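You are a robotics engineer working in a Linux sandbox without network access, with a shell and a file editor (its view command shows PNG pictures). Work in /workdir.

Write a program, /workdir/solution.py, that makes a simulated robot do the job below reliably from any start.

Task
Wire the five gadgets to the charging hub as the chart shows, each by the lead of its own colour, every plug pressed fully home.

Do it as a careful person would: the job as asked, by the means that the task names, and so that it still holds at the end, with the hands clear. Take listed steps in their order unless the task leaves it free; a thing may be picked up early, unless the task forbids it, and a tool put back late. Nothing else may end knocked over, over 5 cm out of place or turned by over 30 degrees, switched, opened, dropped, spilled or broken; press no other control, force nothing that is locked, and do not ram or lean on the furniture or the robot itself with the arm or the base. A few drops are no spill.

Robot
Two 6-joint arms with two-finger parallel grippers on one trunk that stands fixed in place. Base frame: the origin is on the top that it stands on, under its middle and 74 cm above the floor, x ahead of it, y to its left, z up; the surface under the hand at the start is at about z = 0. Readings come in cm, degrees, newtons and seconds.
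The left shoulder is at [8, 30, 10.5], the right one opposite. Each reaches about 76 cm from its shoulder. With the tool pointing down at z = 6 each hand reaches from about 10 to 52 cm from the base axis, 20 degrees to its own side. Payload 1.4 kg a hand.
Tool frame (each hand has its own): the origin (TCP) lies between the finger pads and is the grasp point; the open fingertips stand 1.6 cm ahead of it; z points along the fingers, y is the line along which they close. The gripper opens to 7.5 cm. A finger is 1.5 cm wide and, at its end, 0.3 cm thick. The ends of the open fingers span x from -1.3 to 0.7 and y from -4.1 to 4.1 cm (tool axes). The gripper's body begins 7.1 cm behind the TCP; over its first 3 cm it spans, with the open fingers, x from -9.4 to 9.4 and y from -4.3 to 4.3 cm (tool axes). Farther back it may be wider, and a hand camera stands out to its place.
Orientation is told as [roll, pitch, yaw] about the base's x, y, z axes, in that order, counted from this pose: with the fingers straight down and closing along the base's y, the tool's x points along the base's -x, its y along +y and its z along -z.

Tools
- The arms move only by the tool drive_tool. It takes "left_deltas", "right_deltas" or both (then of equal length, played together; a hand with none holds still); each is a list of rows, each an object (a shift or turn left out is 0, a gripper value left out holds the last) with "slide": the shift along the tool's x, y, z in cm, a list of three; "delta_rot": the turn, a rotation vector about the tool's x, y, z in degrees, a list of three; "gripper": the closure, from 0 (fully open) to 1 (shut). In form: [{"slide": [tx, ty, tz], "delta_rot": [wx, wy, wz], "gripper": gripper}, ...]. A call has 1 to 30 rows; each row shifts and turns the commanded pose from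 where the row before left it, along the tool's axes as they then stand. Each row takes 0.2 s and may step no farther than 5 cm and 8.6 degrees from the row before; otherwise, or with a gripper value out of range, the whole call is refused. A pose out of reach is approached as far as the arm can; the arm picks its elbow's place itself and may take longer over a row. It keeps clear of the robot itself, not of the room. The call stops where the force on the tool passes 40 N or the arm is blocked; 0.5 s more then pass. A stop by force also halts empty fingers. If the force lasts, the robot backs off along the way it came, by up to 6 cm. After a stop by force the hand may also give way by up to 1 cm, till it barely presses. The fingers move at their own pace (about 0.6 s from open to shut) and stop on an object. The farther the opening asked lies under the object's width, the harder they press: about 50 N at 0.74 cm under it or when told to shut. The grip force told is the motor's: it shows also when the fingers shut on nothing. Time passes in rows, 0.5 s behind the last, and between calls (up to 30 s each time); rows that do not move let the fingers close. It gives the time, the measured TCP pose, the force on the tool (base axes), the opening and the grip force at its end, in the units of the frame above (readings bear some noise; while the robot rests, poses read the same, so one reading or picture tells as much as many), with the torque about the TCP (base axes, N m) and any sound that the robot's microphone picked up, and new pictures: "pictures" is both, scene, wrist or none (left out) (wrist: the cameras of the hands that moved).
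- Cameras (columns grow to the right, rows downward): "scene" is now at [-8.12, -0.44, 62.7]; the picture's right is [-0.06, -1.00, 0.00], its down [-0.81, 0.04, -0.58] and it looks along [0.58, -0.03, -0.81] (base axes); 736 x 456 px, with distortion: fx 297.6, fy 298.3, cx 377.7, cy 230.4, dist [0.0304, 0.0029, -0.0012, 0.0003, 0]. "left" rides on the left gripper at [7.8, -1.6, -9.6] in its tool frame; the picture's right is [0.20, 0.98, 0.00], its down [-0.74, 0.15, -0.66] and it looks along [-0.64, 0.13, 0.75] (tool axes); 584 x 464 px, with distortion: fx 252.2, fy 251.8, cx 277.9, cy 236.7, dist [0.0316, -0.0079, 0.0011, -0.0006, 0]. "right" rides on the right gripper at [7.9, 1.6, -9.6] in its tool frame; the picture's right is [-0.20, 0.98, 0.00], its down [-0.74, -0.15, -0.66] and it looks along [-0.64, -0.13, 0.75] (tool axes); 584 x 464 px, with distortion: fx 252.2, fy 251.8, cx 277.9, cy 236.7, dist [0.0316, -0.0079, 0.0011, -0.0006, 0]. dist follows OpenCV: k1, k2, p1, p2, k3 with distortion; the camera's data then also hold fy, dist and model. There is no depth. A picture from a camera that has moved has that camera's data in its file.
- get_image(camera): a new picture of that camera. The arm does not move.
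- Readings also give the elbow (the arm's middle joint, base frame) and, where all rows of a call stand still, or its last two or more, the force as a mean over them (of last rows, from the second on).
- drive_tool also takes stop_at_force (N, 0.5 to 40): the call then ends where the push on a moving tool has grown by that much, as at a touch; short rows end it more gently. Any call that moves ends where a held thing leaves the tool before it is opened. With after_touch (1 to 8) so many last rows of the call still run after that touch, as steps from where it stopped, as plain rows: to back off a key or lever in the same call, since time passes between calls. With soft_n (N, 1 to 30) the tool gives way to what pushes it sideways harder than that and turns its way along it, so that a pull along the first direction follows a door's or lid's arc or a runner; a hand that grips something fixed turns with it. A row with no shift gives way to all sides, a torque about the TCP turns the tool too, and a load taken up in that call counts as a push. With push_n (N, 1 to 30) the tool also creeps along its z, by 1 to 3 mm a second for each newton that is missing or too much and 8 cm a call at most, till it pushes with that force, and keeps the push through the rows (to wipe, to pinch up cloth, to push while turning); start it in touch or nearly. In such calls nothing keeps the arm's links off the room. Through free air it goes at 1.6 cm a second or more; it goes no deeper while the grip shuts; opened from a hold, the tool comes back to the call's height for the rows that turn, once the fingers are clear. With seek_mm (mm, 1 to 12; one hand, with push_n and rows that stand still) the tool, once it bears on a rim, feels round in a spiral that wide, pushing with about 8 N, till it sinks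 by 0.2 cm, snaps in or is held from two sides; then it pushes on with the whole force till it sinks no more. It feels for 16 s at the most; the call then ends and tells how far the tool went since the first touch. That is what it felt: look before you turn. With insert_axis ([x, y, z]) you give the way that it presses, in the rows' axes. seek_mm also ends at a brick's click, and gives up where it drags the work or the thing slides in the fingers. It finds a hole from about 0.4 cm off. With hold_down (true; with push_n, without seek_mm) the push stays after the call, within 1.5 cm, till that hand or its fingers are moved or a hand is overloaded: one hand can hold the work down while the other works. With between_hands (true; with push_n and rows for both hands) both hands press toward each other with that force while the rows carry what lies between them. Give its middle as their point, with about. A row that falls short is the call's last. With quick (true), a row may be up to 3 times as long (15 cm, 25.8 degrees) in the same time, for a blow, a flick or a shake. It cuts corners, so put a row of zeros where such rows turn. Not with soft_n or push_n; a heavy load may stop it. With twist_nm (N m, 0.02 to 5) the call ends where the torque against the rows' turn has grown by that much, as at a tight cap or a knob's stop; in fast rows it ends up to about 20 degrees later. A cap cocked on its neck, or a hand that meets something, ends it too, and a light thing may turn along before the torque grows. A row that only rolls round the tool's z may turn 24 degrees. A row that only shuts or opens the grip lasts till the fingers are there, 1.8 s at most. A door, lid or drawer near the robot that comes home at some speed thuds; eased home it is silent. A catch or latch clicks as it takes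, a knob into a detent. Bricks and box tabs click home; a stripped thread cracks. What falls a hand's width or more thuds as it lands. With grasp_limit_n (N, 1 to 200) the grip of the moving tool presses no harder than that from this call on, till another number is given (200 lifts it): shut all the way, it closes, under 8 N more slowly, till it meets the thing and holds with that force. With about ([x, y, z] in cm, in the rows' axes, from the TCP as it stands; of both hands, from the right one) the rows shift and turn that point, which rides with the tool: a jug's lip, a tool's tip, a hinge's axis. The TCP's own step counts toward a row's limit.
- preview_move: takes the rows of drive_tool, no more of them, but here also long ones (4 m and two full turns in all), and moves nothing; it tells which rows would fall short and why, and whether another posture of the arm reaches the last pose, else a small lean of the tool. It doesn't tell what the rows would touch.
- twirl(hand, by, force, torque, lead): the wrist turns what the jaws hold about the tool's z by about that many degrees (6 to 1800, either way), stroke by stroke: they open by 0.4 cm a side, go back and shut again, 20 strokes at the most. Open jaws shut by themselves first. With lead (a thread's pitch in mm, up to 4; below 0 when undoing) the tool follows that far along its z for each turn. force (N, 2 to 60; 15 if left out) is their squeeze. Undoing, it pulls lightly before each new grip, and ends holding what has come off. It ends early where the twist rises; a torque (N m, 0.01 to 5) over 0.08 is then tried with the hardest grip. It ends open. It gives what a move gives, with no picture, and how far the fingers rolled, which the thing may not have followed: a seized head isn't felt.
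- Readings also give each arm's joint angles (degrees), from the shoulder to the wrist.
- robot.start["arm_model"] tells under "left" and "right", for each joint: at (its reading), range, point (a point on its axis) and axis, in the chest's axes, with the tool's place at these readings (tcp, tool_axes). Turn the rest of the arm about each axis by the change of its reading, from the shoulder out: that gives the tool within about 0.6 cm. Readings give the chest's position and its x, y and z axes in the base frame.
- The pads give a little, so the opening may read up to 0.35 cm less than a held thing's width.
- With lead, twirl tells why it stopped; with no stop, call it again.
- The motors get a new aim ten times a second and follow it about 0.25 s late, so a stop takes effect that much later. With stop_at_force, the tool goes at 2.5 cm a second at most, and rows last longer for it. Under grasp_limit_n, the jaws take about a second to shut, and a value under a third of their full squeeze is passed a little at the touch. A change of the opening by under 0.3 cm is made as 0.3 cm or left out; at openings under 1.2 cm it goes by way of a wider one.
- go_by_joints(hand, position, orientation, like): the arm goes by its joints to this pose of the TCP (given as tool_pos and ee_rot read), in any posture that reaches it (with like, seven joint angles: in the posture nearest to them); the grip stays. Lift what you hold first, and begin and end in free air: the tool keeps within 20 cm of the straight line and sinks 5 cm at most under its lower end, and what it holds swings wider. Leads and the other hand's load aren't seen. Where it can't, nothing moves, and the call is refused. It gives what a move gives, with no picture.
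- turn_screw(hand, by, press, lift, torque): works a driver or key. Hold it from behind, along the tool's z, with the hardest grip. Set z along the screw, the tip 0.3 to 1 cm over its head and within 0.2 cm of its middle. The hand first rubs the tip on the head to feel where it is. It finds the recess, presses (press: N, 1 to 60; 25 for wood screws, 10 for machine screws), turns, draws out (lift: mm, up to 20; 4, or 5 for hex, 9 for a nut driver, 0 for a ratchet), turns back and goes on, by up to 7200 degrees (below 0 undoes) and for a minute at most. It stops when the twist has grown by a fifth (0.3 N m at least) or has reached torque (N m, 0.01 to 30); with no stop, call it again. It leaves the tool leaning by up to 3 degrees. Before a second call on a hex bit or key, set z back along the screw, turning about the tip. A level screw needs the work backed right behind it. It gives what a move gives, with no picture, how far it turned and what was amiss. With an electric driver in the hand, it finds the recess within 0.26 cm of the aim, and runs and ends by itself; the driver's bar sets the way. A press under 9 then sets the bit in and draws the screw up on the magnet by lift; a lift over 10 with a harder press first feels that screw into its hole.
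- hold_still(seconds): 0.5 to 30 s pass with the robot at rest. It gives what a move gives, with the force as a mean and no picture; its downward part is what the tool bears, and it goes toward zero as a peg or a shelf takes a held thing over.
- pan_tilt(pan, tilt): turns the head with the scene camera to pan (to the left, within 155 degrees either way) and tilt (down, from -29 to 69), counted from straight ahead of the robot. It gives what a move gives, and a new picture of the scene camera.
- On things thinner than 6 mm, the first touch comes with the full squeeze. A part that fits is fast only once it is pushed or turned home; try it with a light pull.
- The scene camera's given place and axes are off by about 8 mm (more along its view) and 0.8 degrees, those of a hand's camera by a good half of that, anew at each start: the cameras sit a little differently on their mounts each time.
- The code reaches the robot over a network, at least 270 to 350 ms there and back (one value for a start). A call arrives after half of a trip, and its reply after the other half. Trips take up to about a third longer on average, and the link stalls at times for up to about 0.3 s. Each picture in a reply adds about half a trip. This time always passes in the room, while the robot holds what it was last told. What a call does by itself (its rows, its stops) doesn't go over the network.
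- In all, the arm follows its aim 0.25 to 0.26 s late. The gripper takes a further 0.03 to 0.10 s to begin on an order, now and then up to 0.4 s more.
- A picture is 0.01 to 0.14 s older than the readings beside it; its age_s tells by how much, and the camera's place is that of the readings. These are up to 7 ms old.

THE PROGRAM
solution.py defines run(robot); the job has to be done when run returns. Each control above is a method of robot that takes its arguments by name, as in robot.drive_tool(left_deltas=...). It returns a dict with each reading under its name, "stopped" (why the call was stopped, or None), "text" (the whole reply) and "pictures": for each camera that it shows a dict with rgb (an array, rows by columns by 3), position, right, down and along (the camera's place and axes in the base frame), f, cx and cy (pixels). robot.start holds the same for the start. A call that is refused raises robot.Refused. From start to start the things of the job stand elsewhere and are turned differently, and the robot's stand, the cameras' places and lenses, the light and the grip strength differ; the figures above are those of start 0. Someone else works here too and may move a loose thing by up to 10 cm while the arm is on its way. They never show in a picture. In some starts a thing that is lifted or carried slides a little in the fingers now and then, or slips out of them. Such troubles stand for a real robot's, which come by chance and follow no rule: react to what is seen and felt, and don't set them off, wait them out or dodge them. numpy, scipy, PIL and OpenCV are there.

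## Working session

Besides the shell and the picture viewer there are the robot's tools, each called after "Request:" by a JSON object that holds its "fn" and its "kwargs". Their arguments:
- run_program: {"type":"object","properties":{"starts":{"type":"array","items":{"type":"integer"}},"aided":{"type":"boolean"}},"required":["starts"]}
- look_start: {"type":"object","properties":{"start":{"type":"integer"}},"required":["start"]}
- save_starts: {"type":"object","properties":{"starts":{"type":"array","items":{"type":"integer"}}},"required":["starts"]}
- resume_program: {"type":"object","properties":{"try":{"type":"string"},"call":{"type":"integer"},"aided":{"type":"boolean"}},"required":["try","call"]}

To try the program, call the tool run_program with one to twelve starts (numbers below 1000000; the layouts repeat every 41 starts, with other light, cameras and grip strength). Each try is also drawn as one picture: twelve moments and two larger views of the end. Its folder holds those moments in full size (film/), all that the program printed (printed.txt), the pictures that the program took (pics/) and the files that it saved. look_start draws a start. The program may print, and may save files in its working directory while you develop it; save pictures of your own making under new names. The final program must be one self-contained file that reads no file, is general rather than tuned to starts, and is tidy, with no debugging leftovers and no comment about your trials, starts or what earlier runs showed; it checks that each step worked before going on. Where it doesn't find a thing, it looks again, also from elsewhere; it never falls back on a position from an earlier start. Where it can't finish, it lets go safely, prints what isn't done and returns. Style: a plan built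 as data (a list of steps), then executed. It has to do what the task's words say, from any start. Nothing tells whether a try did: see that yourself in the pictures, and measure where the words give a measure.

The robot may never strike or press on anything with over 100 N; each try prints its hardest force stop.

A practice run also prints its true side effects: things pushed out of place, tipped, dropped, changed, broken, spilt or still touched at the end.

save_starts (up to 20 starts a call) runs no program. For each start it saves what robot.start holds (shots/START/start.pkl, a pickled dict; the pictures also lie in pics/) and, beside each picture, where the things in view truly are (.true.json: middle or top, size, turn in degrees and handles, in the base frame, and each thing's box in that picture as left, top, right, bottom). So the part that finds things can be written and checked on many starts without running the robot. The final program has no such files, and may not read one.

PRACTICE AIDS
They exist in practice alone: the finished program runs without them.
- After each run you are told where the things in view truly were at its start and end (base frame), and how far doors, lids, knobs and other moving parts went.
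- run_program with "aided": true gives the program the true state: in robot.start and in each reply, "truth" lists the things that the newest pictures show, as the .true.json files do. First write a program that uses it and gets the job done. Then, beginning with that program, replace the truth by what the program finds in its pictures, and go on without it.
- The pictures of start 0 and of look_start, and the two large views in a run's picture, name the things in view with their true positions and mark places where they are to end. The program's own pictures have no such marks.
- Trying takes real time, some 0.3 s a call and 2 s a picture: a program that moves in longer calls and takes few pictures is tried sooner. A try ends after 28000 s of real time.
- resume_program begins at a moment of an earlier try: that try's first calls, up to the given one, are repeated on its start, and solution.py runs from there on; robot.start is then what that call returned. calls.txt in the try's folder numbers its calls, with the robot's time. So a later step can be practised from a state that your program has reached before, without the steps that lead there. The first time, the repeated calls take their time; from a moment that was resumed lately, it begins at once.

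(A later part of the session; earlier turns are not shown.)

```bash
cd /workdir && ls && wc -l parts/*.py && cat build.py && diff -r parts parts_055
```

```text
F0.pkl
V0.pkl
__pycache__
allp.py
build.py
cal0.pkl
cal0.py
dbg.py
devhead.py
devlib.py
ds.py
e.py
e1.py
e2.py
e3.py
e4.py
e5.py
e6.py
e7.py
ed.py
ev.py
ev.sh
exp1.py
exp_grip.txt
faces.py
fake.py
final.py
fiterr.py
gauge2.py
geo.py
hc.py
hf.py
hubs.pkl
hv.py
kin.py
last.py
lay.py
lay2.py
lg.py
log.txt
mont.py
o1.txt
o2.txt
o3.txt
parts
parts_022
parts_025
parts_026
parts_028
parts_030
parts_032
parts_041
parts_049
parts_054
parts_055
pics
prog.py
res.sh
runs
sfm.py
shots
show.sh
six.py
solution.py
st.py
start0
t.py
t1.py
t2.py
t_a.py
t_after.py
t_amb.py
t_apex.py
t_apex2.py
t_by.py
t_c.py
t_cal.py
t_cal2.py
t_cal3.py
t_chart.py
t_chart2.py
t_chat.py
t_chk.py
t_close.py
t_cord.py
t_cord2.py
t_cov.py
t_cov2.py
t_cov3.py
t_d2.py
t_d3.py
t_d4.py
t_d5.py
t_d6.py
t_dr.py
t_drag.py
t_droop.py
t_face.py
t_flip.py
t_g.py
t_head.py
t_held.py
t_hub.py
t_ins.py
t_lay.py
t_lay2.py
t_len.py
t_over.py
t_pinch.py
t_plan.py
t_put.py
t_reach.py
t_rel.py
t_res.py
t_router.py
t_router2.py
t_sock.py
t_sur.py
t_tab.py
t_tip.py
t_tr2.py
t_trace.py
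t_tug.py
t_u2.py
t_under.py
t_val.py
t_w.py
t_why.py
t_x.py
tips.py
tr.py
v
x.py
x_exp.txt
    23 parts/p0_head.py
   177 parts/p1_kin.py
   185 parts/p2_view.py
   396 parts/p3_things.py
   122 parts/p4_faces.py
   298 parts/p5_motion.py
   172 parts/p6_station.py
   269 parts/p7_gadgets.py
   700 parts/p8a_leads.py
   301 parts/p8b_plugs.py
    76 parts/p9_run.py
  2719 total
import glob,sys,re
src=''.join(open(f).read() for f in sorted(glob.glob('/workdir/parts/p*.py')))
clean=''.join(l for l in src.splitlines(True) if not l.rstrip().endswith('#DEV'))
open('/workdir/final.py','w').write(clean.rstrip()+'\n')
dev=src+'\n'+open('/workdir/devhead.py').read()
open('/workdir/prog.py','w').write(dev)
if len(sys.argv)>1:
    extra=open(sys.argv[1]).read() if sys.argv[1].endswith('.py') else ''
    open('/workdir/solution.py','w').write(clean.rstrip()+'\n' if sys.argv[1]=='final' else dev+'\n'+extra+'\n_run=run\ndef run(robot):\n    try: _run(Recorder(robot))\n    except Exception as e:\n        import traceback; note(traceback.format_exc()); print("CRASH", repr(e)[:150])\n')
diff -r parts/p3_things.py parts_055/p3_things.py
160,165d159
< def colourless_patches(shares):
<     """The pixels in or next to a broad patch of white, grey or black."""
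<     colourless = cv2.blur(np.maximum(shares["grey"], shares["dark"]), (3, 3)) > 0.25
<     return cv2.dilate(cv2.erode(colourless.astype(np.uint8), np.ones((9, 9))), np.ones((17, 17))) > 0
< 
< 
diff -r parts/p6_station.py parts_055/p6_station.py
94,95c94
<         shares = colour_shares(view, self.hub - [15, 0, 0], 25)
<         return view, covered(view, robot, 1) & colourless_patches(shares), shares
---
>         return view, covered(view, robot, 1), colour_shares(view, self.hub - [15, 0, 0], 25)
diff -r parts/p8a_leads.py parts_055/p8a_leads.py
61c61
<     things = np.max([cv2.dilate(hidden.astype(np.float32), np.ones((15, 15))), *(shares[name + " cord"] for name in TINTS if name != colour)], 0)
---
>     things = np.max([hidden.astype(np.float32), *(shares[name + " cord"] for name in TINTS if name != colour)], 0)
645,646c645
<     last_seen = course[shown.argmax()]
<     pose = station.loose[colour].get(end, last_seen + 3.2 * along(last_seen[2]))
---
>     pose = station.loose[colour].get(end, course[0] + 3.2 * along(course[0, 2]))
```

```bash
cd /workdir && cat parts/p8a*.py
```

```text
# ---------------------------------------------------------------- seeing the leads

ENDS = ("hub", "gadget")
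CROWDED = 0.35


def other_end(end):
    return ENDS[end == ENDS[0]]


def plug_shape(colour, end):
    return PLUGS["wide" if end == "hub" else GADGETS[colour].socket]


def plugs_in(station):
    return [station.socket(*plug)[2] + block(-4.0, 0, 2.0, -0.7, 0.7) for plug in station.plugged]


def fixed_solids(station, colour=None):
    """The hub, the gadgets and the plugs that are in.  Feet before which a plug of this colour shows are left out."""
    things = [("white", HUB, station.hub), *((name, GADGETS[name], pose) for name, pose in station.gadgets.items())]
    return [np.maximum(body_hull(body, pose), [-np.inf, -np.inf, 1.6 if colour and name in unlike(colour) else 0])
            for name, body, pose in things] + plugs_in(station)


def free_plugs(station, colour, scene):
    """The poses of a lead's loose plugs in a head view, by their ends."""
    view, hidden, shares = scene
    ends = [end for end in ENDS if (colour, end) not in station.plugged]
    if not ends:
        return {}
    found = find_plugs(view, shares, colour, plug_shape(colour, ends[-1]), hidden | covered(view, fixed_solids(station, colour), 1),
                       (0, rail_x(station.hub)), (station.hub[1] - 52, station.wall), 0.2, 8)
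    note("  plugs", colour, [(s.pose.round(1).tolist(), round(float(s.quality), 2), round(float(s.breadth), 2)) for s in found])  #DEV
    anchors = [station.socket(colour, end)[2] for end in ENDS if end not in ends]
    found = [sighting for sighting in found if sighting.quality > 0.35 and sighting.middle[1] < station.wall - 1
             and all(distance(sighting.middle, anchor) < GADGETS[colour].cord + 8 for anchor in anchors)][:len(ends)]
    if station.second_look and station.second_look[0] == colour:
        _, seemed, closer = station.second_look
        found = [replace(s, pose=closer) if distance(s.middle, seemed) < 1.3 else s for s in found]
    found.sort(key=lambda sighting: -sighting.breadth)
    if len(found) < len(ends):
        ends = ends[::-1] if found and found[0].breadth < 1.5 else ends
    if colour in station.identified:
        known_end, place = station.identified[colour]
        if any(distance(sighting.pose, place) < 1.5 and end != known_end for sighting, end in zip(found, ends)):
            ends = ends[::-1]
    return {end: sighting.pose for end, sighting in zip(ends, found)}


def unlike(colour):
    """The colours that cannot be taken for this one: the rim of a blue thing on wood looks white."""
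    return set(TINTS) - ({"blue", "white"} if colour in ("blue", "white") else {colour})


def clutter(station, colour, poses, wider=1.0):
    """How much of other things, or of the robot, shows round a plug of this colour at each of these poses."""
    view, hidden, shares = station.scene
    things = np.max([cv2.dilate(hidden.astype(np.float32), np.ones((15, 15))), *(shares[name + " cord"] for name in TINTS if name != colour)], 0)
    beside = np.array([(x - BY_HANDLE, y, 0.3) for x in np.arange(-2.2 * wider, 2.3 * wider, 0.55)
                       for y in np.arange(-1.8 * wider, 1.9 * wider, 0.45)])
    return ramp(view.sample(np.array([placed(beside, pose) for pose in poses]), things, outside=1).max(-1), 0.3, 0.7)


def crowding(station, colour, pose, back, breadth):
    """How much lies where the fingers would come down to take a plug or a cord this far behind a pose."""
    view, _, shares = station.scene
    things = covered(view, fixed_solids(station), 1)
    tips = covered(view, [placed(block(0, 1, 0.8, 0.3, 0.7), place) for name in GADGETS if name != colour
                          for place in station.loose[name].values()])

    def most(colours, ys):
        grid = plane_grid(placed(np.array([-back, 0, 0.3]), pose), along(pose[2]), along(pose[2] + 90),
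                          np.linspace(-1.0, 0.8, 7), np.r_[ys, -ys])
        return np.sort(view.sample(grid, np.max([tips, *(shares[name] for name in colours)], 0) * ~things), None)[-2]

    return max(0.6 * most([name + " cord" for name in unlike(colour)], np.linspace(0, breadth / 2 + 0.7, 6)),
               most(TINTS, breadth / 2 + np.array([0.65, 0.85])))


def cord_map(station, colour):
    """How plainly each pixel of the head view shows this cord; where something may hide it, it counts a little."""
    view, hidden, shares = station.scene
    crossed = np.max([shares[name + " cord"] for name in unlike(colour)], 0)
    cord = np.maximum(shares[colour + " cord"], 0.3 * crossed)
    cord[hidden | covered(view, fixed_solids(station, colour), 1)] = 0.3
    cord[covered(view, [placed(block(-2.7, 1, 2.0, 0, 1), pose) for pose in station.loose[colour].values()])] = 0
    return cord


def trace_cord(view, cord, length, starts, finish=None):
    """The likeliest course of a cord from one of these poses, toward its other end if that is known.

    Gives a pose for every cm of its length, and whether the cord shows there.
    """
    turns = np.arange(-36, 37, 9)
    courses, scores = np.array([[[*start, 1.0]] for start in starts]), np.zeros(len(starts))
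    for left in range(length)[::-1]:
        last = courses[:, -1, None]
        angles = np.radians(last[..., 2] + turns / 2)
        places = last[..., :2] + np.stack([np.cos(angles), np.sin(angles)], -1)
        shown = view.sample(np.dstack([places, np.full(angles.shape, 0.2)]), cord)
        retraced = (abs(places[:, :, None] - courses[:, None, :-4, :2]).max(-1) < 0.6).any(-1)
        steps = np.dstack([places, last[..., 2] + turns, shown]).reshape(-1, 4)
        totals = (scores[:, None] + ramp(shown, 0.1, 0.7) * (1 - 0.8 * retraced) - 0.3 * (turns / 36) ** 2).ravel()
        ranks = totals if finish is None else totals - np.maximum(np.hypot(*(steps[:, :2] - finish[:2]).T) - left - 2, 0)
        order = np.argsort(-ranks)
        firsts = np.unique(np.round(steps[order, :3] / [0.4, 0.4, 15]), axis=0, return_index=True)[1]
        keep = order[np.sort(firsts)[:250]]
        courses, scores = np.concatenate([courses[keep // len(turns)], steps[keep, None]], 1), totals[keep]
    return courses[0, :, :3], courses[0, :, 3] > 0.35


def cord_end(station, colour, end):
    """The pose at which the cord seems to leave a plug, lying or plugged in, or None if the plug does not show."""
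    if (colour, end) in station.plugged:
        _, pose, socket = station.socket(colour, end)
        view = station.scene[0]
        return np.r_[view.on_level(view.project(socket - 3.6 * along(pose[2])), 0.2)[0, :2], pose[2] + 180]
    pose = station.loose[colour].get(end)
    return None if pose is None else pose - 3.2 * along(pose[2]) + [0, 0, 180]


def trace_lead(station, colour, end="gadget"):
    """The course of a lead from this end to the other, and where it shows.  Without a plug, any stretch of it will do."""
    view, cord, length = station.scene[0], cord_map(station, colour), GADGETS[colour].cord
    start, finish = (cord_end(station, colour, name) for name in (end, other_end(end)))
    if start is not None:
        return trace_cord(view, cord, length, [start], finish)
    if finish is None:
        grid = plane_grid(0.2 * UP, along(0), along(90), np.arange(4, station.hub[0] - 5, 0.25),
                          np.arange(station.hub[1] - 42, station.wall - 2, 0.25))
        above = view.sample(grid, cord)
        thin = cv2.blur(above, (5, 5)) - cv2.blur(above, (21, 21))
        seed = grid.reshape(-1, 3)[thin.argmax(), :2]
        course, shown = trace_cord(view, cord, length, [(*seed, heading) for heading in range(0, 360, 15)])
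        finish = course[np.cumsum(shown - 0.5).argmax()] + [0, 0, 180]
    course, shown = trace_cord(view, cord, length, [finish])
    return course[::-1] + [0, 0, 180], shown[::-1]


def anchored_strand(station, colour, end):
    """The stretch of a lead next to the plug that is in at this end."""
    return trace_lead(station, colour, end)[0][:GADGETS[colour].cord // 3]


def gaps_to(places, course):
    return np.linalg.norm(places[..., None, :2] - course[:, :2], axis=-1).min(-1)


def is_draped(station, colour):
    """Whether a good part of a lead lies on or behind the hub or the gadgets."""
    view, course = station.scene[0], trace_lead(station, colour)[0]
    behind = view.sample(course[None] * [1, 1, 0], covered(view, fixed_solids(station)).astype(np.float32))
    return behind.sum() > 9


def is_arched(station, colour):
    """Whether a lead arches over the router.  Only on that white top can a cord be made out."""
    view = station.scene[0]
    top = view.rgb[covered(view, [placed(top_of(GADGETS["white"].solids[0]) * [0.85, 0.85, 1], station.gadgets["white"])])]
    if colour == "white" or not len(top):
        return False
    tinged = tint_share(top / (np.median(top, 0) + 1), np.divide(TINTS[colour], TINTS["white"])) > 0.2
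    if tinged.any(): note("arched", colour, tinged.sum())  #DEV
    return tinged.sum() > 8 and is_draped(station, colour)


def is_crossed(station, colour):
    """Whether another lead lies over or under this one."""
    def line(name):
        plugs = [pose - back * along(pose[2]) for pose in station.loose[name].values() for back in (0, 1, 2)]
        return np.vstack([trace_lead(station, name)[0], *plugs])

    return gaps_to(line(colour), np.vstack([line(name) for name in GADGETS if name != colour])).min() < 0.75


def lies_under(station, colour, end, pose):
    """Whether the strand from the plug that is in passes over the loose one.  Taken with it, it would drag the gadget along."""
    if (colour, other_end(end)) not in station.plugged:
        return False
    return gaps_to(pose - BY_HANDLE * along(pose[2]), anchored_strand(station, colour, other_end(end))) < 1.9


def is_empty(station, colour, end):
    """Whether a socket is in plain view and no cord comes out of it."""
    view, hidden, shares = station.scene
    _, pose, socket = station.socket(colour, end)
    grid = plane_grid(socket, along(pose[2] + 90), along(pose[2]), np.linspace(-0.8, 0.8, 9), np.linspace(-4.5, -3, 4))
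    cord = np.maximum(shares[colour + " cord"], hidden | covered(view, station.standing_before(pose)))
    return (end == "hub" or colour in station.measured) and view.sample(grid, cord).max(1).mean() < 0.45


def survey_plugs(station):
    station.survey()
    if not station.all_home:
        station.plugged = [plug for plug in station.plugged if not is_empty(station, *plug)]
    station.loose = {colour: free_plugs(station, colour, station.scene) for colour in GADGETS}


# ---------------------------------------------------------------- taking plugs and cords

PLUG_TILT = 42
HOVER = 6.5
CARRY = 3.5
STAND_OFF = 6.5
LOOK_RISE = 5.5  # from this far above its socket, the face shows below the fingers
BY_HANDLE = 1.35  # how far behind the front of its handle a plug is taken
CORD_OPENING = 2.0
CORD_GRIP = 0.26  # fingers that shut fully would sink a cord into their pads, where it is not felt and may cling
CORD_TILTS = (0, 20, PLUG_TILT)  # upright fingers have most of their pads on a cord


def plug_hold(heading=0, tilt=PLUG_TILT, lean=0, back=BY_HANDLE):
    """The tool's pose in a lying plug's frame, with the fingertips on the table on either side of it."""
    axes = rx(lean) @ aim(heading, tilt)
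    return -back * along(0) - 0.75 * along(heading) + 0.012 * abs(lean) * UP - axes @ FINGER_HEEL, axes


def facing(socket, heading, held, gap, across=0.0, rise=0.0):
    """The tool's pose that holds the front of a plug's handle this far before a socket."""
    axes = rz(heading) @ held[1].T
    return socket + rz(heading) @ [-gap, across, rise] - axes @ held[0], axes


def held_as_planned(shape, tilt=PLUG_TILT):
    place, axes = plug_hold(0, tilt)
    return (shape.height / 2 * UP - place) @ axes, axes.T


def viewpoint(arm, socket, heading, held):
    """A pose before a socket with the plug's nose down, so that the hand's camera sees it against the table."""
    far = ramp(distance(socket, arm_base(arm.hand)), 54, 59)
    position, axes = facing(socket, heading, (held[0], held[1] @ ry(-18)), STAND_OFF, 0, 0.5)
    return position + 4 * far * along(bearing(arm_base(arm.hand) - socket)), axes


def can_take(arm, pose, hold, room, slack=0):
    return arm.reaches([tool_at(pose + [0, 0, twist], hold, rise) for twist in {-slack, slack} for rise in (0, HOVER)],
                       room, 0.2, 3.0)


def arms_for_socket(station, colour, end):
    _, pose, socket = station.socket(colour, end)
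    held = held_as_planned(plug_shape(colour, end))
    poses = [facing(socket, pose[2], held, gap, 0, rise) for gap, rise in ((0.5, 0), (STAND_OFF, 0), (STAND_OFF, LOOK_RISE))]
    return [arm for arm in sorted(station.arms, key=lambda arm: distance(arm_base(arm.hand), socket))
            if arm.reaches(poses + [viewpoint(arm, socket, pose[2], held)], station.room(), -0.3, 2.0)]


def is_overlaid(view, shares, colour, shape, pose):
    """Whether another cord passes over a plug, so that the fingers would take both.  A highlight looks faintly white or blue."""
    top = covered(view, [placed(block(-shape.length, 0, shape.width - 0.5, 0.5, shape.height), pose)])
    return any((shares[name][top] > {"white": 0.75, "blue": 0.5}.get(name, 0.3)).sum() > 0.07 * top.sum() for name in unlike(colour))


def look_closely(station, arm, colour, shape, pose):
    """Checks with the hand's camera that a plug still lies there, and gives its pose more exactly."""
    view, hidden = arm.look()
    middle = placed(np.array([-BY_HANDLE, 0, 0]), pose)
    shares = colour_shares(view, middle, 14)
    found = find_plugs(view, shares, colour, shape, hidden | covered(view, fixed_solids(station, colour)),
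                       (middle[0] - 4.5, middle[0] + 4.5), (middle[1] - 4.5, middle[1] + 4.5), 0.1, 3)
    note("close look", pose, [(np.round(s.pose - pose, 2).tolist(), round(float(s.quality), 2), round(float(s.breadth), 2)) for s in found])  #DEV
    twins = [place for place in station.loose[colour].values() if distance(place, pose) > 0.5]
    found = [s if s.quality > 0.9 else s.toward(pose[2]) for s in found
             if all(distance(s.pose, place) > 1.5 for place in twins) and s.quality > (0.3 if distance(s.middle, middle) < 1.5 else 0.7)]
    same, opposite = ([s.pose for s in found if distance(s.middle, middle) < 1.5 and abs(wrap(s.pose[2] - heading)) < 25]
                      for heading in (pose[2], pose[2] + 180))
    two_tailed = station.second_look and opposite and not same
    if (two_tailed or is_overlaid(view, shares, colour, shape, [*same, pose][0])) and not was_missed(station, colour, pose):
        station.misses.append((colour, pose))
        raise Trouble(f"a cord lies over or against the {colour} plug")
    if same:  # the hand's slanting view is sure across its line of sight; along it, the head's steep one is better
        sight_line = along(bearing(middle - view.position))
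        return same[0] - 0.75 * np.clip((same[0] - pose) @ sight_line, -0.8, 0.8) * sight_line
< truncated lines 279-453 >
... this end first, from 0 to 3."""
    plugs = station.loose[colour]
    kinks = end in plugs and would_kink(station, colour, end, plugs[end])
    if not handy or len(plugs) < len(ENDS) or any(crowding(station, colour, pose, BY_HANDLE, 2.0) > CROWDED for pose in plugs.values()):
        return 2 + kinks
    second, as_found = plugs[other_end(end)], station.on_top != colour
    if as_found and (kinks or not any(grips(station, second, BY_HANDLE))):
        return 2 + kinks
    return int(in_the_lane(station, colour, end, second) > 5 or as_found and is_crossed(station, colour))


def hanging_path(arm, hold, stops):
    """The joint path of a hand that holds a cord, through stops (x, y, heading, height).  Up high it may lean outward."""
    path = []
    for a, b in zip(stops, stops[1:]):
        for stop in np.linspace(a, b, int(np.linalg.norm((b - a) / [2, 2, 6, 2])) + 2)[1:]:
            position, axes = tool_at(stop, hold, stop[3])
            spot = stop[[0, 1, 3]]
            leans = (turn(-lean * along(bearing(spot - arm_base(arm.hand)) + 90)) for lean in np.arange(0, min(6 + 3 * spot[2], 60), 3))
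            joints = (arm.model.joints(spot + lean @ (position - spot), lean @ axes) for lean in leans)
            path.append(next((q for q in joints if q is not None), None))
            if path[-1] is None or len(path) > 1 and abs(path[-1] - path[-2]).max() > 30:
                return None
    return path


def lay_out_goals(station, colour, end, plugs, frame, spot):
    """Poses for a hairpin's frame with both plugs on bare table and the first one near its socket, the best first."""
    socket = station.socket(colour, end)[2]
    goals = np.array(list(itertools.product(np.arange(station.hub[0] - 11, 16, -2.5), socket[1] + np.arange(-15, 31, 2.5),
                                            np.arange(-30, 121, 15))))
    first, second, bend = (riding(pose, frame, goals) for pose in (plugs[end], plugs[other_end(end)], spot))
    forward, outward = way_to_socket(station, colour, end, first)
    cost = (0.12 * np.hypot(forward, outward) + 0.15 * np.maximum(-forward, 0) + 0.5 * np.maximum(3 - 0.3 * forward - outward, 0)
            + 0.02 * abs(wrap(first[:, 2])) + 0.1 * np.maximum(station.hub[0] - 16 - goals[:, 0], 0)
            + 0.05 * np.hypot(*way_to_socket(station, colour, other_end(end), second))
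            + 0.3 * np.maximum(station.hub[1] - 48 - bend[:, 1], 0) + 0.3 * np.maximum(13 - bend[:, 0], 0)
            + 4 * clutter(station, colour, bend) + 0.6 * in_the_lane(station, colour, end, second))
    for poses in (first, second):
        cost += 6 * clutter(station, colour, poses) + 3 * clutter(station, colour, poses, 1.6)
    middles = np.c_[(goals[:, :2] + bend[:, :2]) / 2, np.zeros((len(goals), 2))]
    roomy = (Room.gaps(middles, [TRUNK, *ARM_BASES]).min(1) > 4) & (np.maximum(first, second)[:, 1] < station.wall - 6)
    order = [k for k in np.argsort(cost) if roomy[k]]
    return zip(cost[order], goals[order], first[order], second[order], bend[order])


def plan_lay_out(station, colour, end, offsets):
    """The arm, the hold, the spot on the bend, the path and the bend's last pose for laying a lead out.  Or None."""
    spots, plugs, frame = hairpin(station, colour, offsets)
    room, height = station.room(floor=-5), LAYING[0][1] * (GADGETS[colour].cord / 2 + 2)
    takers = {name: arms_for_socket(station, colour, name) for name in ENDS}

    def takeable(name, pose):
        return any(can_take(arm, pose, plug_hold(), room, 12) for arm in takers[name])

    best, lowest = None, 28
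    for tilt, (rank, spot) in itertools.product(CORD_TILTS, enumerate(spots)):
        handicap = 0.12 * tilt + 0.7 * rank
        lifts = [(arm, hold, hanging_path(arm, hold, [np.r_[spot, 0], np.r_[spot, height]]))
                 for arm, hold in (grips(station, spot, 0, tilts=(tilt,)) if handicap + 3 < lowest else ())]
        lifts = [(arm, hold, path) for arm, hold, path in lifts if arm.is_clear(path, room, 0.2, CORD_OPENING)]
        for cost, goal, first, second, bend in lay_out_goals(station, colour, end, plugs, frame, spot) if lifts else ():
            if handicap + cost > lowest:
                break
            usable = [lift for lift in lifts if can_take(lift[0], bend, lift[1], room)]
            if not usable or not takeable(end, first):
                continue
            cost += handicap + 4 * (not takeable(other_end(end), second))
            bend[2] = spot[2] + wrap(bend[2] - spot[2])
            stroke = (distance(goal, bend) + 2.5) * along(goal[2])
            stops = [np.r_[spot, height], *(np.r_[bend + (1 - back) * stroke, rise * height / LAYING[0][1]] for back, rise in LAYING)]
            for arm, hold, lift in usable if cost < lowest else ():
                path = hanging_path(arm, hold, stops)
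                if arm.is_clear(path, room, 0.2, CORD_OPENING):
                    best, lowest = (arm, hold, spot, lift + path, bend), cost
                    station.predicted = {end: first, other_end(end): second}, cost  #DEV
                    break
    return best


def lay_out(station, colour, end, need):
    """Lifts a lead by its bend and lays it on top of the others, with this end handy to its socket.  Gives False if no arm can."""
    plan = next(filter(None, (plan_lay_out(station, colour, end, offsets) for offsets in BEND_SPOTS[:need])), None)
    if plan:
        arm, hold, spot, path, bend = plan
        note("LAY", colour, end, spot, arm.hand, round(float(tilt_of(hold[1]))), *station.predicted)  #DEV
        take_cord(station, arm, colour, spot, hold)
        arm.follow(path, step=1.5)
        if not arm.squeezes:
            station.misses.append((colour, spot))
            raise Trouble(f"the {colour} cord has slipped")
        set_down(arm, bend, hold, CORD_OPENING)
        station.on_top = colour
    return bool(plan)


# ---------------------------------------------------------------- shifting one plug

TRAIL = 12  # a cord this far behind its plug hardly follows when the plug is shifted


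def relay_goals(station, colour, end, pose, headings, stretch):
    """Poses at which a plug may be laid down, the best first: on the way to its socket, or with the cord drawn out.

    Each comes with the angle through which the trailing cord would like to turn the plug.
    """
    socket, other = station.socket(colour, end)[2], other_end(end)
    goals = np.array(list(itertools.product(np.arange(station.hub[0] - 12, 11, -3), pose[1] + np.arange(-36, 37, 3), headings)))
    goals = goals[goals[:, 1] > station.hub[1] - 44]
    drawn = goals - trace_lead(station, colour, end)[0][TRAIL - 3]
    strains = wrap(bearing(drawn.T) - goals[:, 2])
    cost = (0.6 * np.hypot(*(goals - pose).T[:2]) + 0.4 * np.hypot(*(goals - socket).T[:2]) + 0.05 * abs(goals[:, 2])
            + 0.001 * strains ** 2 + 0.5 * np.maximum(TRAIL - np.hypot(*drawn.T[:2]), 0) + 30 * clutter(station, colour, goals))
    if (colour, other) in station.plugged:
        away = goals - station.socket(colour, other)[2]
        spare = 0.9 * GADGETS[colour].cord - np.hypot(*away.T[:2])
        cost += 3 * np.maximum(-spare, 0) + 4 * np.maximum(spare + 7 - 0.9 * GADGETS[colour].cord, 0)
        cost += 8 * np.maximum(5 - gaps_to(goals, anchored_strand(station, colour, other)), 0)
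        cost += stretch * (2 * abs(spare) + 0.2 * abs(wrap(goals[:, 2] - bearing(away.T))))
    elif other in station.loose[colour]:
        cost += 4 * np.maximum(6 - np.hypot(*(goals - station.loose[colour][other]).T[:2]), 0)
    cost += sum(3 * np.maximum(15 - np.hypot(*(goals - place).T[:2]), 0) for name, place in station.on_edge if name == colour)
    order = [k for k in np.argsort(cost)[:1500] if abs(strains[k]) < (80 if stretch else 110)]
    return zip(goals[order], strains[order])


def plan_relay(station, colour, end, pose, holds, stretch=False, part_way=False):
    """A way to lay a plug where an arm that reaches its socket can take it from behind, or just part of the way round.  Or None."""
    room, takers = station.room(floor=-5), arms_for_socket(station, colour, end)
    headings = pose[2] - np.sign(pose[2]) * np.array([55, 70, 85]) if part_way else np.arange(-105, 106, 15)
    for goal, strain in relay_goals(station, colour, end, pose, headings, stretch) if holds else ():
        behind = goal - 5 * along(goal[2])
        if part_way or any(can_take(arm, goal + [0, 0, 0.55 * strain], plug_hold(), room, 8 + 0.25 * abs(strain)) for arm in takers):
            for arm, hold in holds:
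                if can_take(arm, goal, hold, room) and can_take(arm, behind, hold, room):
                    if arm.level_route(tool_at(pose, hold, CARRY), tool_at(behind, hold, 2), room, 2.0, (0,)):
                        return arm, hold, behind, goal
    return None


def lay_down(station, colour, end, arm, hold, behind, goal):
    """Carries a gripped plug to its goal, coming from behind so that the lead lies straight."""
    carry_plug(station, arm, tool_at(behind, hold, 2))
    arm.move(*tool_at(goal, hold, 1.2), step=1.5)
    set_down(arm, goal, hold, plug_shape(colour, end).width + 1.8)


def relay(station, colour, end, pose, leans, part_way=False):
    """Lays a plug down anew, clear of other things and pointing toward the sockets.  Gives False if no arm can."""
    holds = list(itertools.islice(grips(station, pose, BY_HANDLE, leans), 8))
    plan = plan_relay(station, colour, end, pose, holds, part_way=part_way)
    if plan:
        note("RELAY", colour, end, pose, plan[3], plan[0].hand, plan[1][0], plan[1][1][:, 2])  #DEV
        take_plug(station, plan[0], colour, end, pose, plan[1])
        lay_down(station, colour, end, *plan)
    return bool(plan)


def pulls(station, colour, end, pose, spot):
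    """Shifts of a spot on the cord that would bring the plug at this pose into the open, the best first."""
    shifts = np.array([length * along(heading) for length in (6, 10, 14) for heading in range(0, 360, 20)])
    if (colour, other_end(end)) in station.plugged:
        anchor = station.socket(colour, other_end(end))[2]
        surely_loose = distance(spot, pose) < 11  # farther on, the course may have jumped to the other strand
        slack = max(surely_loose * (0.95 * GADGETS[colour].cord - distance(spot, pose)), distance(spot, anchor) + 0.5)
        shifts = shifts[np.hypot(*(spot + shifts - anchor).T[:2]) < slack]
    places = pose + shifts
    cost = (np.maximum(abs(places[:, 0] - station.hub[0] + 18) - 4, 0) + 0.25 * abs(places[:, 1] - station.socket(colour, end)[2][1])
            + 1.5 * np.maximum(shifts @ along(spot[2]) + 3, 0) + 10 * clutter(station, colour, places))
    return shifts[np.argsort(cost)][:8]


def draw_cord(station, colour, end, pose, spots):
    """Draws the part of a lead at this pose into the open by one of these spots on its cord.  Gives False if no arm can."""
    room = station.room(floor=-5)
    for spot in (spot for spot in spots if is_free(station, colour, spot)):
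        holds = list(grips(station, spot, 0, tilts=CORD_TILTS))
        for shift, (arm, hold) in itertools.product(pulls(station, colour, end, pose, spot) if holds else (), holds):
            path = arm.straight(tool_at(spot + shift, hold, 1.2), tool_at(spot, hold, 1.2))
            if arm.is_clear(path, room, 0.2, 1.0) and can_take(arm, spot + shift, hold, room):
                note("TUG", colour, end, pose, spot, shift, arm.hand, hold[1][:, 2])  #DEV
                take_cord(station, arm, colour, spot, hold)
                arm.follow(path, step=1.0)
                set_down(arm, spot + shift, hold, CORD_OPENING)
                return True
    return False


def tug(station, colour, end):
    """Draws a plug that cannot be seen or gripped into the open by its cord.  Gives False if no arm can."""
    course, shown = trace_lead(station, colour, end)
    course += [0, 0, 180]
    last_seen = course[shown.argmax()]
    pose = station.loose[colour].get(end, last_seen + 3.2 * along(last_seen[2]))
    if (colour, other_end(end)) in station.plugged:  # a pull on that strand would drag what it is plugged into
        shown &= gaps_to(course, anchored_strand(station, colour, other_end(end))) > 1.5
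    return draw_cord(station, colour, end, pose, course[2:-5][shown[2:-5]][:20])


def clear_way(station, boxes):
    """Draws a loose lead out of these boxes on the table.  Gives False if there is none that can be."""
    for colour in GADGETS:
        for end, pose in station.loose[colour].items():
            course, shown = trace_lead(station, colour, end)
            lead = np.vstack([pose, pose - 2 * along(pose[2]), course[shown] + [0, 0, 180]])
            gaps = Room.gaps(np.c_[lead[:, :2], np.zeros((len(lead), 2))], boxes).min(1)
            worst = np.argmax(gaps < 0.4)
            if gaps[worst] < 0.4 and draw_cord(station, colour, end, lead[worst], lead[max(worst, 4):][:20]):
                return True
    return False


def draw_off(station, colour):
    """Lifts a plug round the thing that its lead is caught on and lays the lead along the table.  Gives False if no arm can."""
    room = station.room(floor=-5)
    for end, pose in station.loose[colour].items():
        course = trace_lead(station, colour, end)[0]
        snag, far_end = course[course[:, 0].argmax()], course[-1]
        halfway, wide = (pose + far_end + 2 * snag) / 4, 8 * along(bearing(course[0] - far_end))
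        side = np.sign(far_end[1] - snag[1])
        holds = list(grips(station, pose, BY_HANDLE))
        for top, ahead, back, heading, (arm, hold) in itertools.product((42, 32), (14, 8, 20), (20, 24), (pose[2], 85 * side), holds):
            goal = np.array([station.hub[0] - back, far_end[1] + side * ahead, 85 * side])
            stops = [np.r_[pose, 0], np.r_[pose, 12]] + [
                np.r_[min(x, rail_x(station.hub)), y, heading, share * top]
                for (x, y, _), share in ((halfway + wide, 0.6), (snag, 0.72), (halfway - wide, 1))]
            if can_take(arm, goal, hold, room):
                path = hanging_path(arm, hold, [*stops, np.r_[goal - 16 * along(goal[2]), top], np.r_[goal, CARRY]])
                if arm.is_clear(path, room, 0.2, 2.0):
                    note("DRAW OFF", colour, end, pose, snag, far_end, goal, arm.hand, top, hold[1][:, 2])  #DEV
                    take_plug(station, arm, colour, end, pose, hold)
                    arm.follow(path, step=1.0)
                    set_down(arm, goal, hold, plug_shape(colour, end).width + 1.5)
                    return True
    return False


def is_begun(station, colour):
    return any((colour, end) in station.plugged for end in ENDS)


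def free_leads(station):
    """Draws off the leads that are caught round the hub or a gadget."""
    for colour in GADGETS:
        for _ in range(3):
            if is_begun(station, colour) or not is_draped(station, colour) or is_arched(station, colour) or not draw_off(station, colour):
                break
            survey_plugs(station)
```

```bash
cd /workdir && sed -n 275,456p parts/p8a_leads.py
```

```text
        raise Trouble(f"a cord lies over or against the {colour} plug")
    if same:  # the hand's slanting view is sure across its line of sight; along it, the head's steep one is better
        sight_line = along(bearing(middle - view.position))
        return same[0] - 0.75 * np.clip((same[0] - pose) @ sight_line, -0.8, 0.8) * sight_line
    if found and not station.second_look:
        station.second_look = colour, middle, min(found, key=lambda sighting: distance(sighting.middle, middle)).pose
        raise Trouble(f"the {colour} plug lies otherwise than it seemed")
    handle = covered(view, [placed(plug_solids(shape)[0], pose)]) & ~hidden
    note("  colour there", handle.sum(), shares[colour][handle].mean() if handle.any() else None)  #DEV
    if handle.sum() > 50 and shares[colour][handle].mean() < 0.2:
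        raise Trouble(f"the {colour} plug is no longer where it was")
    return pose


def was_missed(station, colour, pose):
    return any(name == colour and distance(place, pose) < 0.8 for name, place in station.misses)


def pinch(arm, pose, hold, width, grip=0.0):
    """Feels for the table with the fingertips on either side of something so wide and closes them."""
    arm.settle(*tool_at(pose, hold, 1.6), within=0.12, step=2.0)
    if arm.pose[0][2] > tool_at(pose, hold, 2.4)[0][2]:
        raise Trouble("something holds the hand up")
    for depth in (0.35, 0.7, 1.05):
        arm.move(*tool_at(pose, hold, -depth), push=(0 * UP, FINGER_HEEL), step=0.7)
        if arm.pose[0][2] > tool_at(pose, hold, 0.27 - depth)[0][2]:
            break
    if abs(hold[1][2, 1]) > 0.05:  # a leaning hand stands on one finger and has to sink as it closes
        arm.move(*tool_at(pose, hold, -depth - 0.25), push=(0 * UP, FINGER_HEEL), opening=width + 0.4, still=3)
    arm.station.second_look = None
    note("down", arm.pose[0] - tool_at(pose, hold)[0], arm.force)  #DEV
    arm.shut(grip)
    note("width", arm.opening, width)  #DEV


def take_plug(station, arm, colour, end, pose, hold):
    """Looks at a lying plug from close by and grips it.  Gives False if it stands on edge or aslant between the fingers."""
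    shape, other = plug_shape(colour, end), other_end(end)
    arm.travel(arm.model.joints(*tool_at(pose, hold, HOVER)), station.room(), opening=shape.width + 1.5, look=True)
    seen = look_closely(station, arm, colour, shape, pose)
    station.misses.append((colour, pose))
    pinch(arm, seen, hold, shape.width)
    misfit = {name: arm.opening + 0.1 - plug_shape(colour, name).width for name in ENDS}
    if abs(misfit[other]) < 0.12 and (colour, other) not in station.plugged:
        station.misses.pop()
        station.identified[colour] = other, pose
        raise Trouble(f"this is the {colour} plug for the {other}")
    if arm.opening < 0.6 or misfit[end] > 0.27:
        raise Trouble(f"the fingers have not closed on the {colour} plug alone")
    station.misses.pop()
    return -0.14 < misfit[end] < 0.1


def look_at_cord(station, arm, colour, spot):
    """Where the hand's camera finds the cord that the head saw at this spot, and how high: one in the air seems farther off."""
    view, hidden = arm.look()
    cord = np.where(hidden, np.float32(0.3), ramp(colour_shares(view, spot, 14)[colour], 0.1, 0.6))
    seemed = np.r_[spot[:2], 0.2]
    toward_head = (station.scene[0].position - seemed) / station.scene[0].position[2]
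    heights, asides, slants = np.array(list(itertools.product(np.arange(0, 6, 0.2), np.arange(-1, 1.05, 0.1), (0, 0.2, -0.2)))).T
    places = seemed + np.outer(heights, toward_head) + np.outer(asides, along(spot[2] + 90))
    ways = along(spot[2]) + np.outer(slants, along(spot[2] + 90))
    shown = view.sample(places[:, None] + np.linspace(-0.8, 0.8, 9)[:, None] * ways[:, None], cord).mean(1)
    best = np.argmax(shown - 0.05 * heights - 0.2 * abs(asides))
    note("cord", places[best] - seemed, round(asides[best], 2), slants[best], round(float(shown[best]), 2), round(float(shown[30:33].max()), 2))  #DEV
    return np.r_[places[best, :2], spot[2]], heights[best]


def take_cord(station, arm, colour, spot, hold):
    arm.travel(arm.model.joints(*tool_at(spot, hold, HOVER)), station.room(), opening=CORD_OPENING, look=True)
    station.misses.append((colour, spot))
    seen, height = look_at_cord(station, arm, colour, spot)
    hold = hold[0] + (height > 2) * (height - 0.4) * UP, hold[1]
    pinch(arm, seen, hold, 0.4, CORD_GRIP)
    if arm.opening > CORD_GRIP + 0.07 and not arm.squeezes:
        arm.shut(CORD_GRIP - 0.06)
    arm.move(*tool_at(seen, hold, 1.0), step=1.0)
    note("cord held", arm.opening, station.reply[arm.hand + "_gripper_force"])  #DEV
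    if not arm.squeezes or arm.opening > 0.5:
        raise Trouble(f"the fingers have not closed on the {colour} cord alone")
    station.misses.pop()


def is_free(station, colour, spot):
    return crowding(station, colour, spot, 0, 0.6) < CROWDED and not was_missed(station, colour, spot)


def grips(station, pose, back, leans=(0,), tilts=(PLUG_TILT, 20, 0)):
    """The arms and holds with which a plug or a cord can be taken, the handiest first."""
    room = station.room(grow=0.4, floor=-5)
    for lean, tilt, heading, arm in itertools.product(leans, tilts, (0, 180), station.arms):
        hold = plug_hold(heading, tilt, lean, back)
        if can_take(arm, pose, hold, room, 3):
            yield arm, hold


def set_down(arm, pose, hold, opening):
    arm.move(*tool_at(pose, hold, 0.2), step=1.0)
    arm.open(opening)
    arm.move(*tool_at(pose, hold, HOVER), step=2.0)


def carry_plug(station, arm, goal):
    position, axes = arm.pose
    lifted = position + max(CARRY + 1.7 - position[2], 0) * UP, axes
    path = arm.level_route(lifted, goal, station.room(), arm.opening, (0, 4))
    if path is None:
        raise Trouble(f"the {arm.hand} arm has no low way for the plug")
    arm.follow((arm.straight(lifted) or []) + path, step=2.5, look=True)


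# ---------------------------------------------------------------- laying a whole lead out anew
# A lead is a springy hairpin.  Lifted by its bend it comes free of the others and hangs in its own shape.

# How far the bend has gone back and how high it is while a lead is laid, in lengths of the hairpin.
LAYING = ((0, 1.12), (0.35, 0.88), (0.7, 0.52), (0.92, 0.12), (1, 0.03))
HAIRPIN_GAP = 4.4
# Where a lead may be lifted, in cm from its bend toward the hub's plug.  In each further group it is likelier to twist.
BEND_SPOTS = (0.2, 1, -0.5, 1.8), (2.6, -1.2, -2), (3.4, -3, 4.2, -4, 5, -5)


def riding(pose, frame, goals):
    """Where a pose gets to if it rides along with a frame that goes to these poses."""
    x, y, _ = (pose - frame) @ rz(frame[2])
    cosine, sine = np.cos(np.radians(goals[..., 2])), np.sin(np.radians(goals[..., 2]))
    return goals + np.stack([x * cosine - y * sine, x * sine + y * cosine, 0 * sine + pose[2] - frame[2]], -1)


def on_course(course, lengths):
    return np.array([np.interp(lengths, np.arange(len(course)), column) for column in course.T]).T


def apex(course, near):
    """How far along its course a bend is midway between its two strands."""
    before, after = on_course(course, near - np.array([3, 4.5, 7])), on_course(course, near + np.array([3, 4.5, 7]))
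    middles, lengths = (before + after) / 2, near + np.arange(-2, 2, 0.1)
    return lengths[abs((on_course(course, lengths) - middles[1]) @ along(bearing(middles[2] - middles[0]) + 90)).argmin()]


def hairpin(station, colour, offsets):
    """The free spots so far from a lead's bend, the poses of its plugs when it is at ease, and the frame between these."""
    course, shown = trace_lead(station, colour)
    plugs = station.loose[colour]
    turning = (course[6:, 2] - course[:-6, 2]) * shown[3:-3]
    off_middle = abs(np.arange(len(turning)) - len(turning) // 2) * len(plugs) / 2
    k = np.argmax(abs(turning) - 6 * off_middle ** 2)
    if abs(turning[k]) < 50:
        return [], None, None
    length = apex(course, k + 3)
    bend = on_course(course, length) + [0, 0, 90 * np.sign(turning[k])]
    if len(plugs) < 2 or abs(distance(*plugs.values()) - HAIRPIN_GAP) > 1.2 or abs(wrap(np.subtract(*plugs.values())[2])) > 25:
        plugs = {end: bend + rz(bend[2]) @ [GADGETS[colour].cord / 2 + 2, side * HAIRPIN_GAP / 2, 0] for end, side in zip(ENDS, (1, -1))}
    middle = np.mean(list(plugs.values()), 0)
    spots = [np.r_[on_course(course, n)[:2], on_course(course, n + np.arange(-1, 2))[:, 2].mean()]
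             for n in np.add(length, offsets) if 0 < n < len(shown) - 1 and shown[round(n)]]
    return [spot for spot in spots if is_free(station, colour, spot)], plugs, np.r_[middle[:2], bearing(middle - bend)]


def way_to_socket(station, colour, end, poses):
    """How far forward, and how far outward from its other strand, a plug has to go from these poses to its socket."""
    x, y = (station.socket(colour, end)[2][:2] - [STAND_OFF, 0] - poses[..., :2]).T
    cosine, sine = np.cos(np.radians(poses[..., 2])), np.sin(np.radians(poses[..., 2]))
    return x * cosine + y * sine, (y * cosine - x * sine) * (1 if end == "hub" else -1)


def would_kink(station, colour, end, pose):
    """Whether the first plug of a lead would be pushed back along its own cord or drawn across the other strand."""
    forward, outward = way_to_socket(station, colour, end, pose)
    return outward < (7 if -forward > 0.45 * GADGETS[colour].cord else -5)


def in_the_lane(station, colour, end, poses):
    """How far the second plug lies in the way of the first one's cord, which would come to lie over it."""
    x, y = abs(station.socket(colour, end)[2] - poses).T[:2]
    return np.maximum(9 - y, 0) * ramp(x, 18, 12)


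def disorder(station, colour, end, handy):
    """How badly a loose lead lies for being plugged in with this end first, from 0 to 3."""
    plugs = station.loose[colour]
    kinks = end in plugs and would_kink(station, colour, end, plugs[end])
    if not handy or len(plugs) < len(ENDS) or any(crowding(station, colour, pose, BY_HANDLE, 2.0) > CROWDED for pose in plugs.values()):
```

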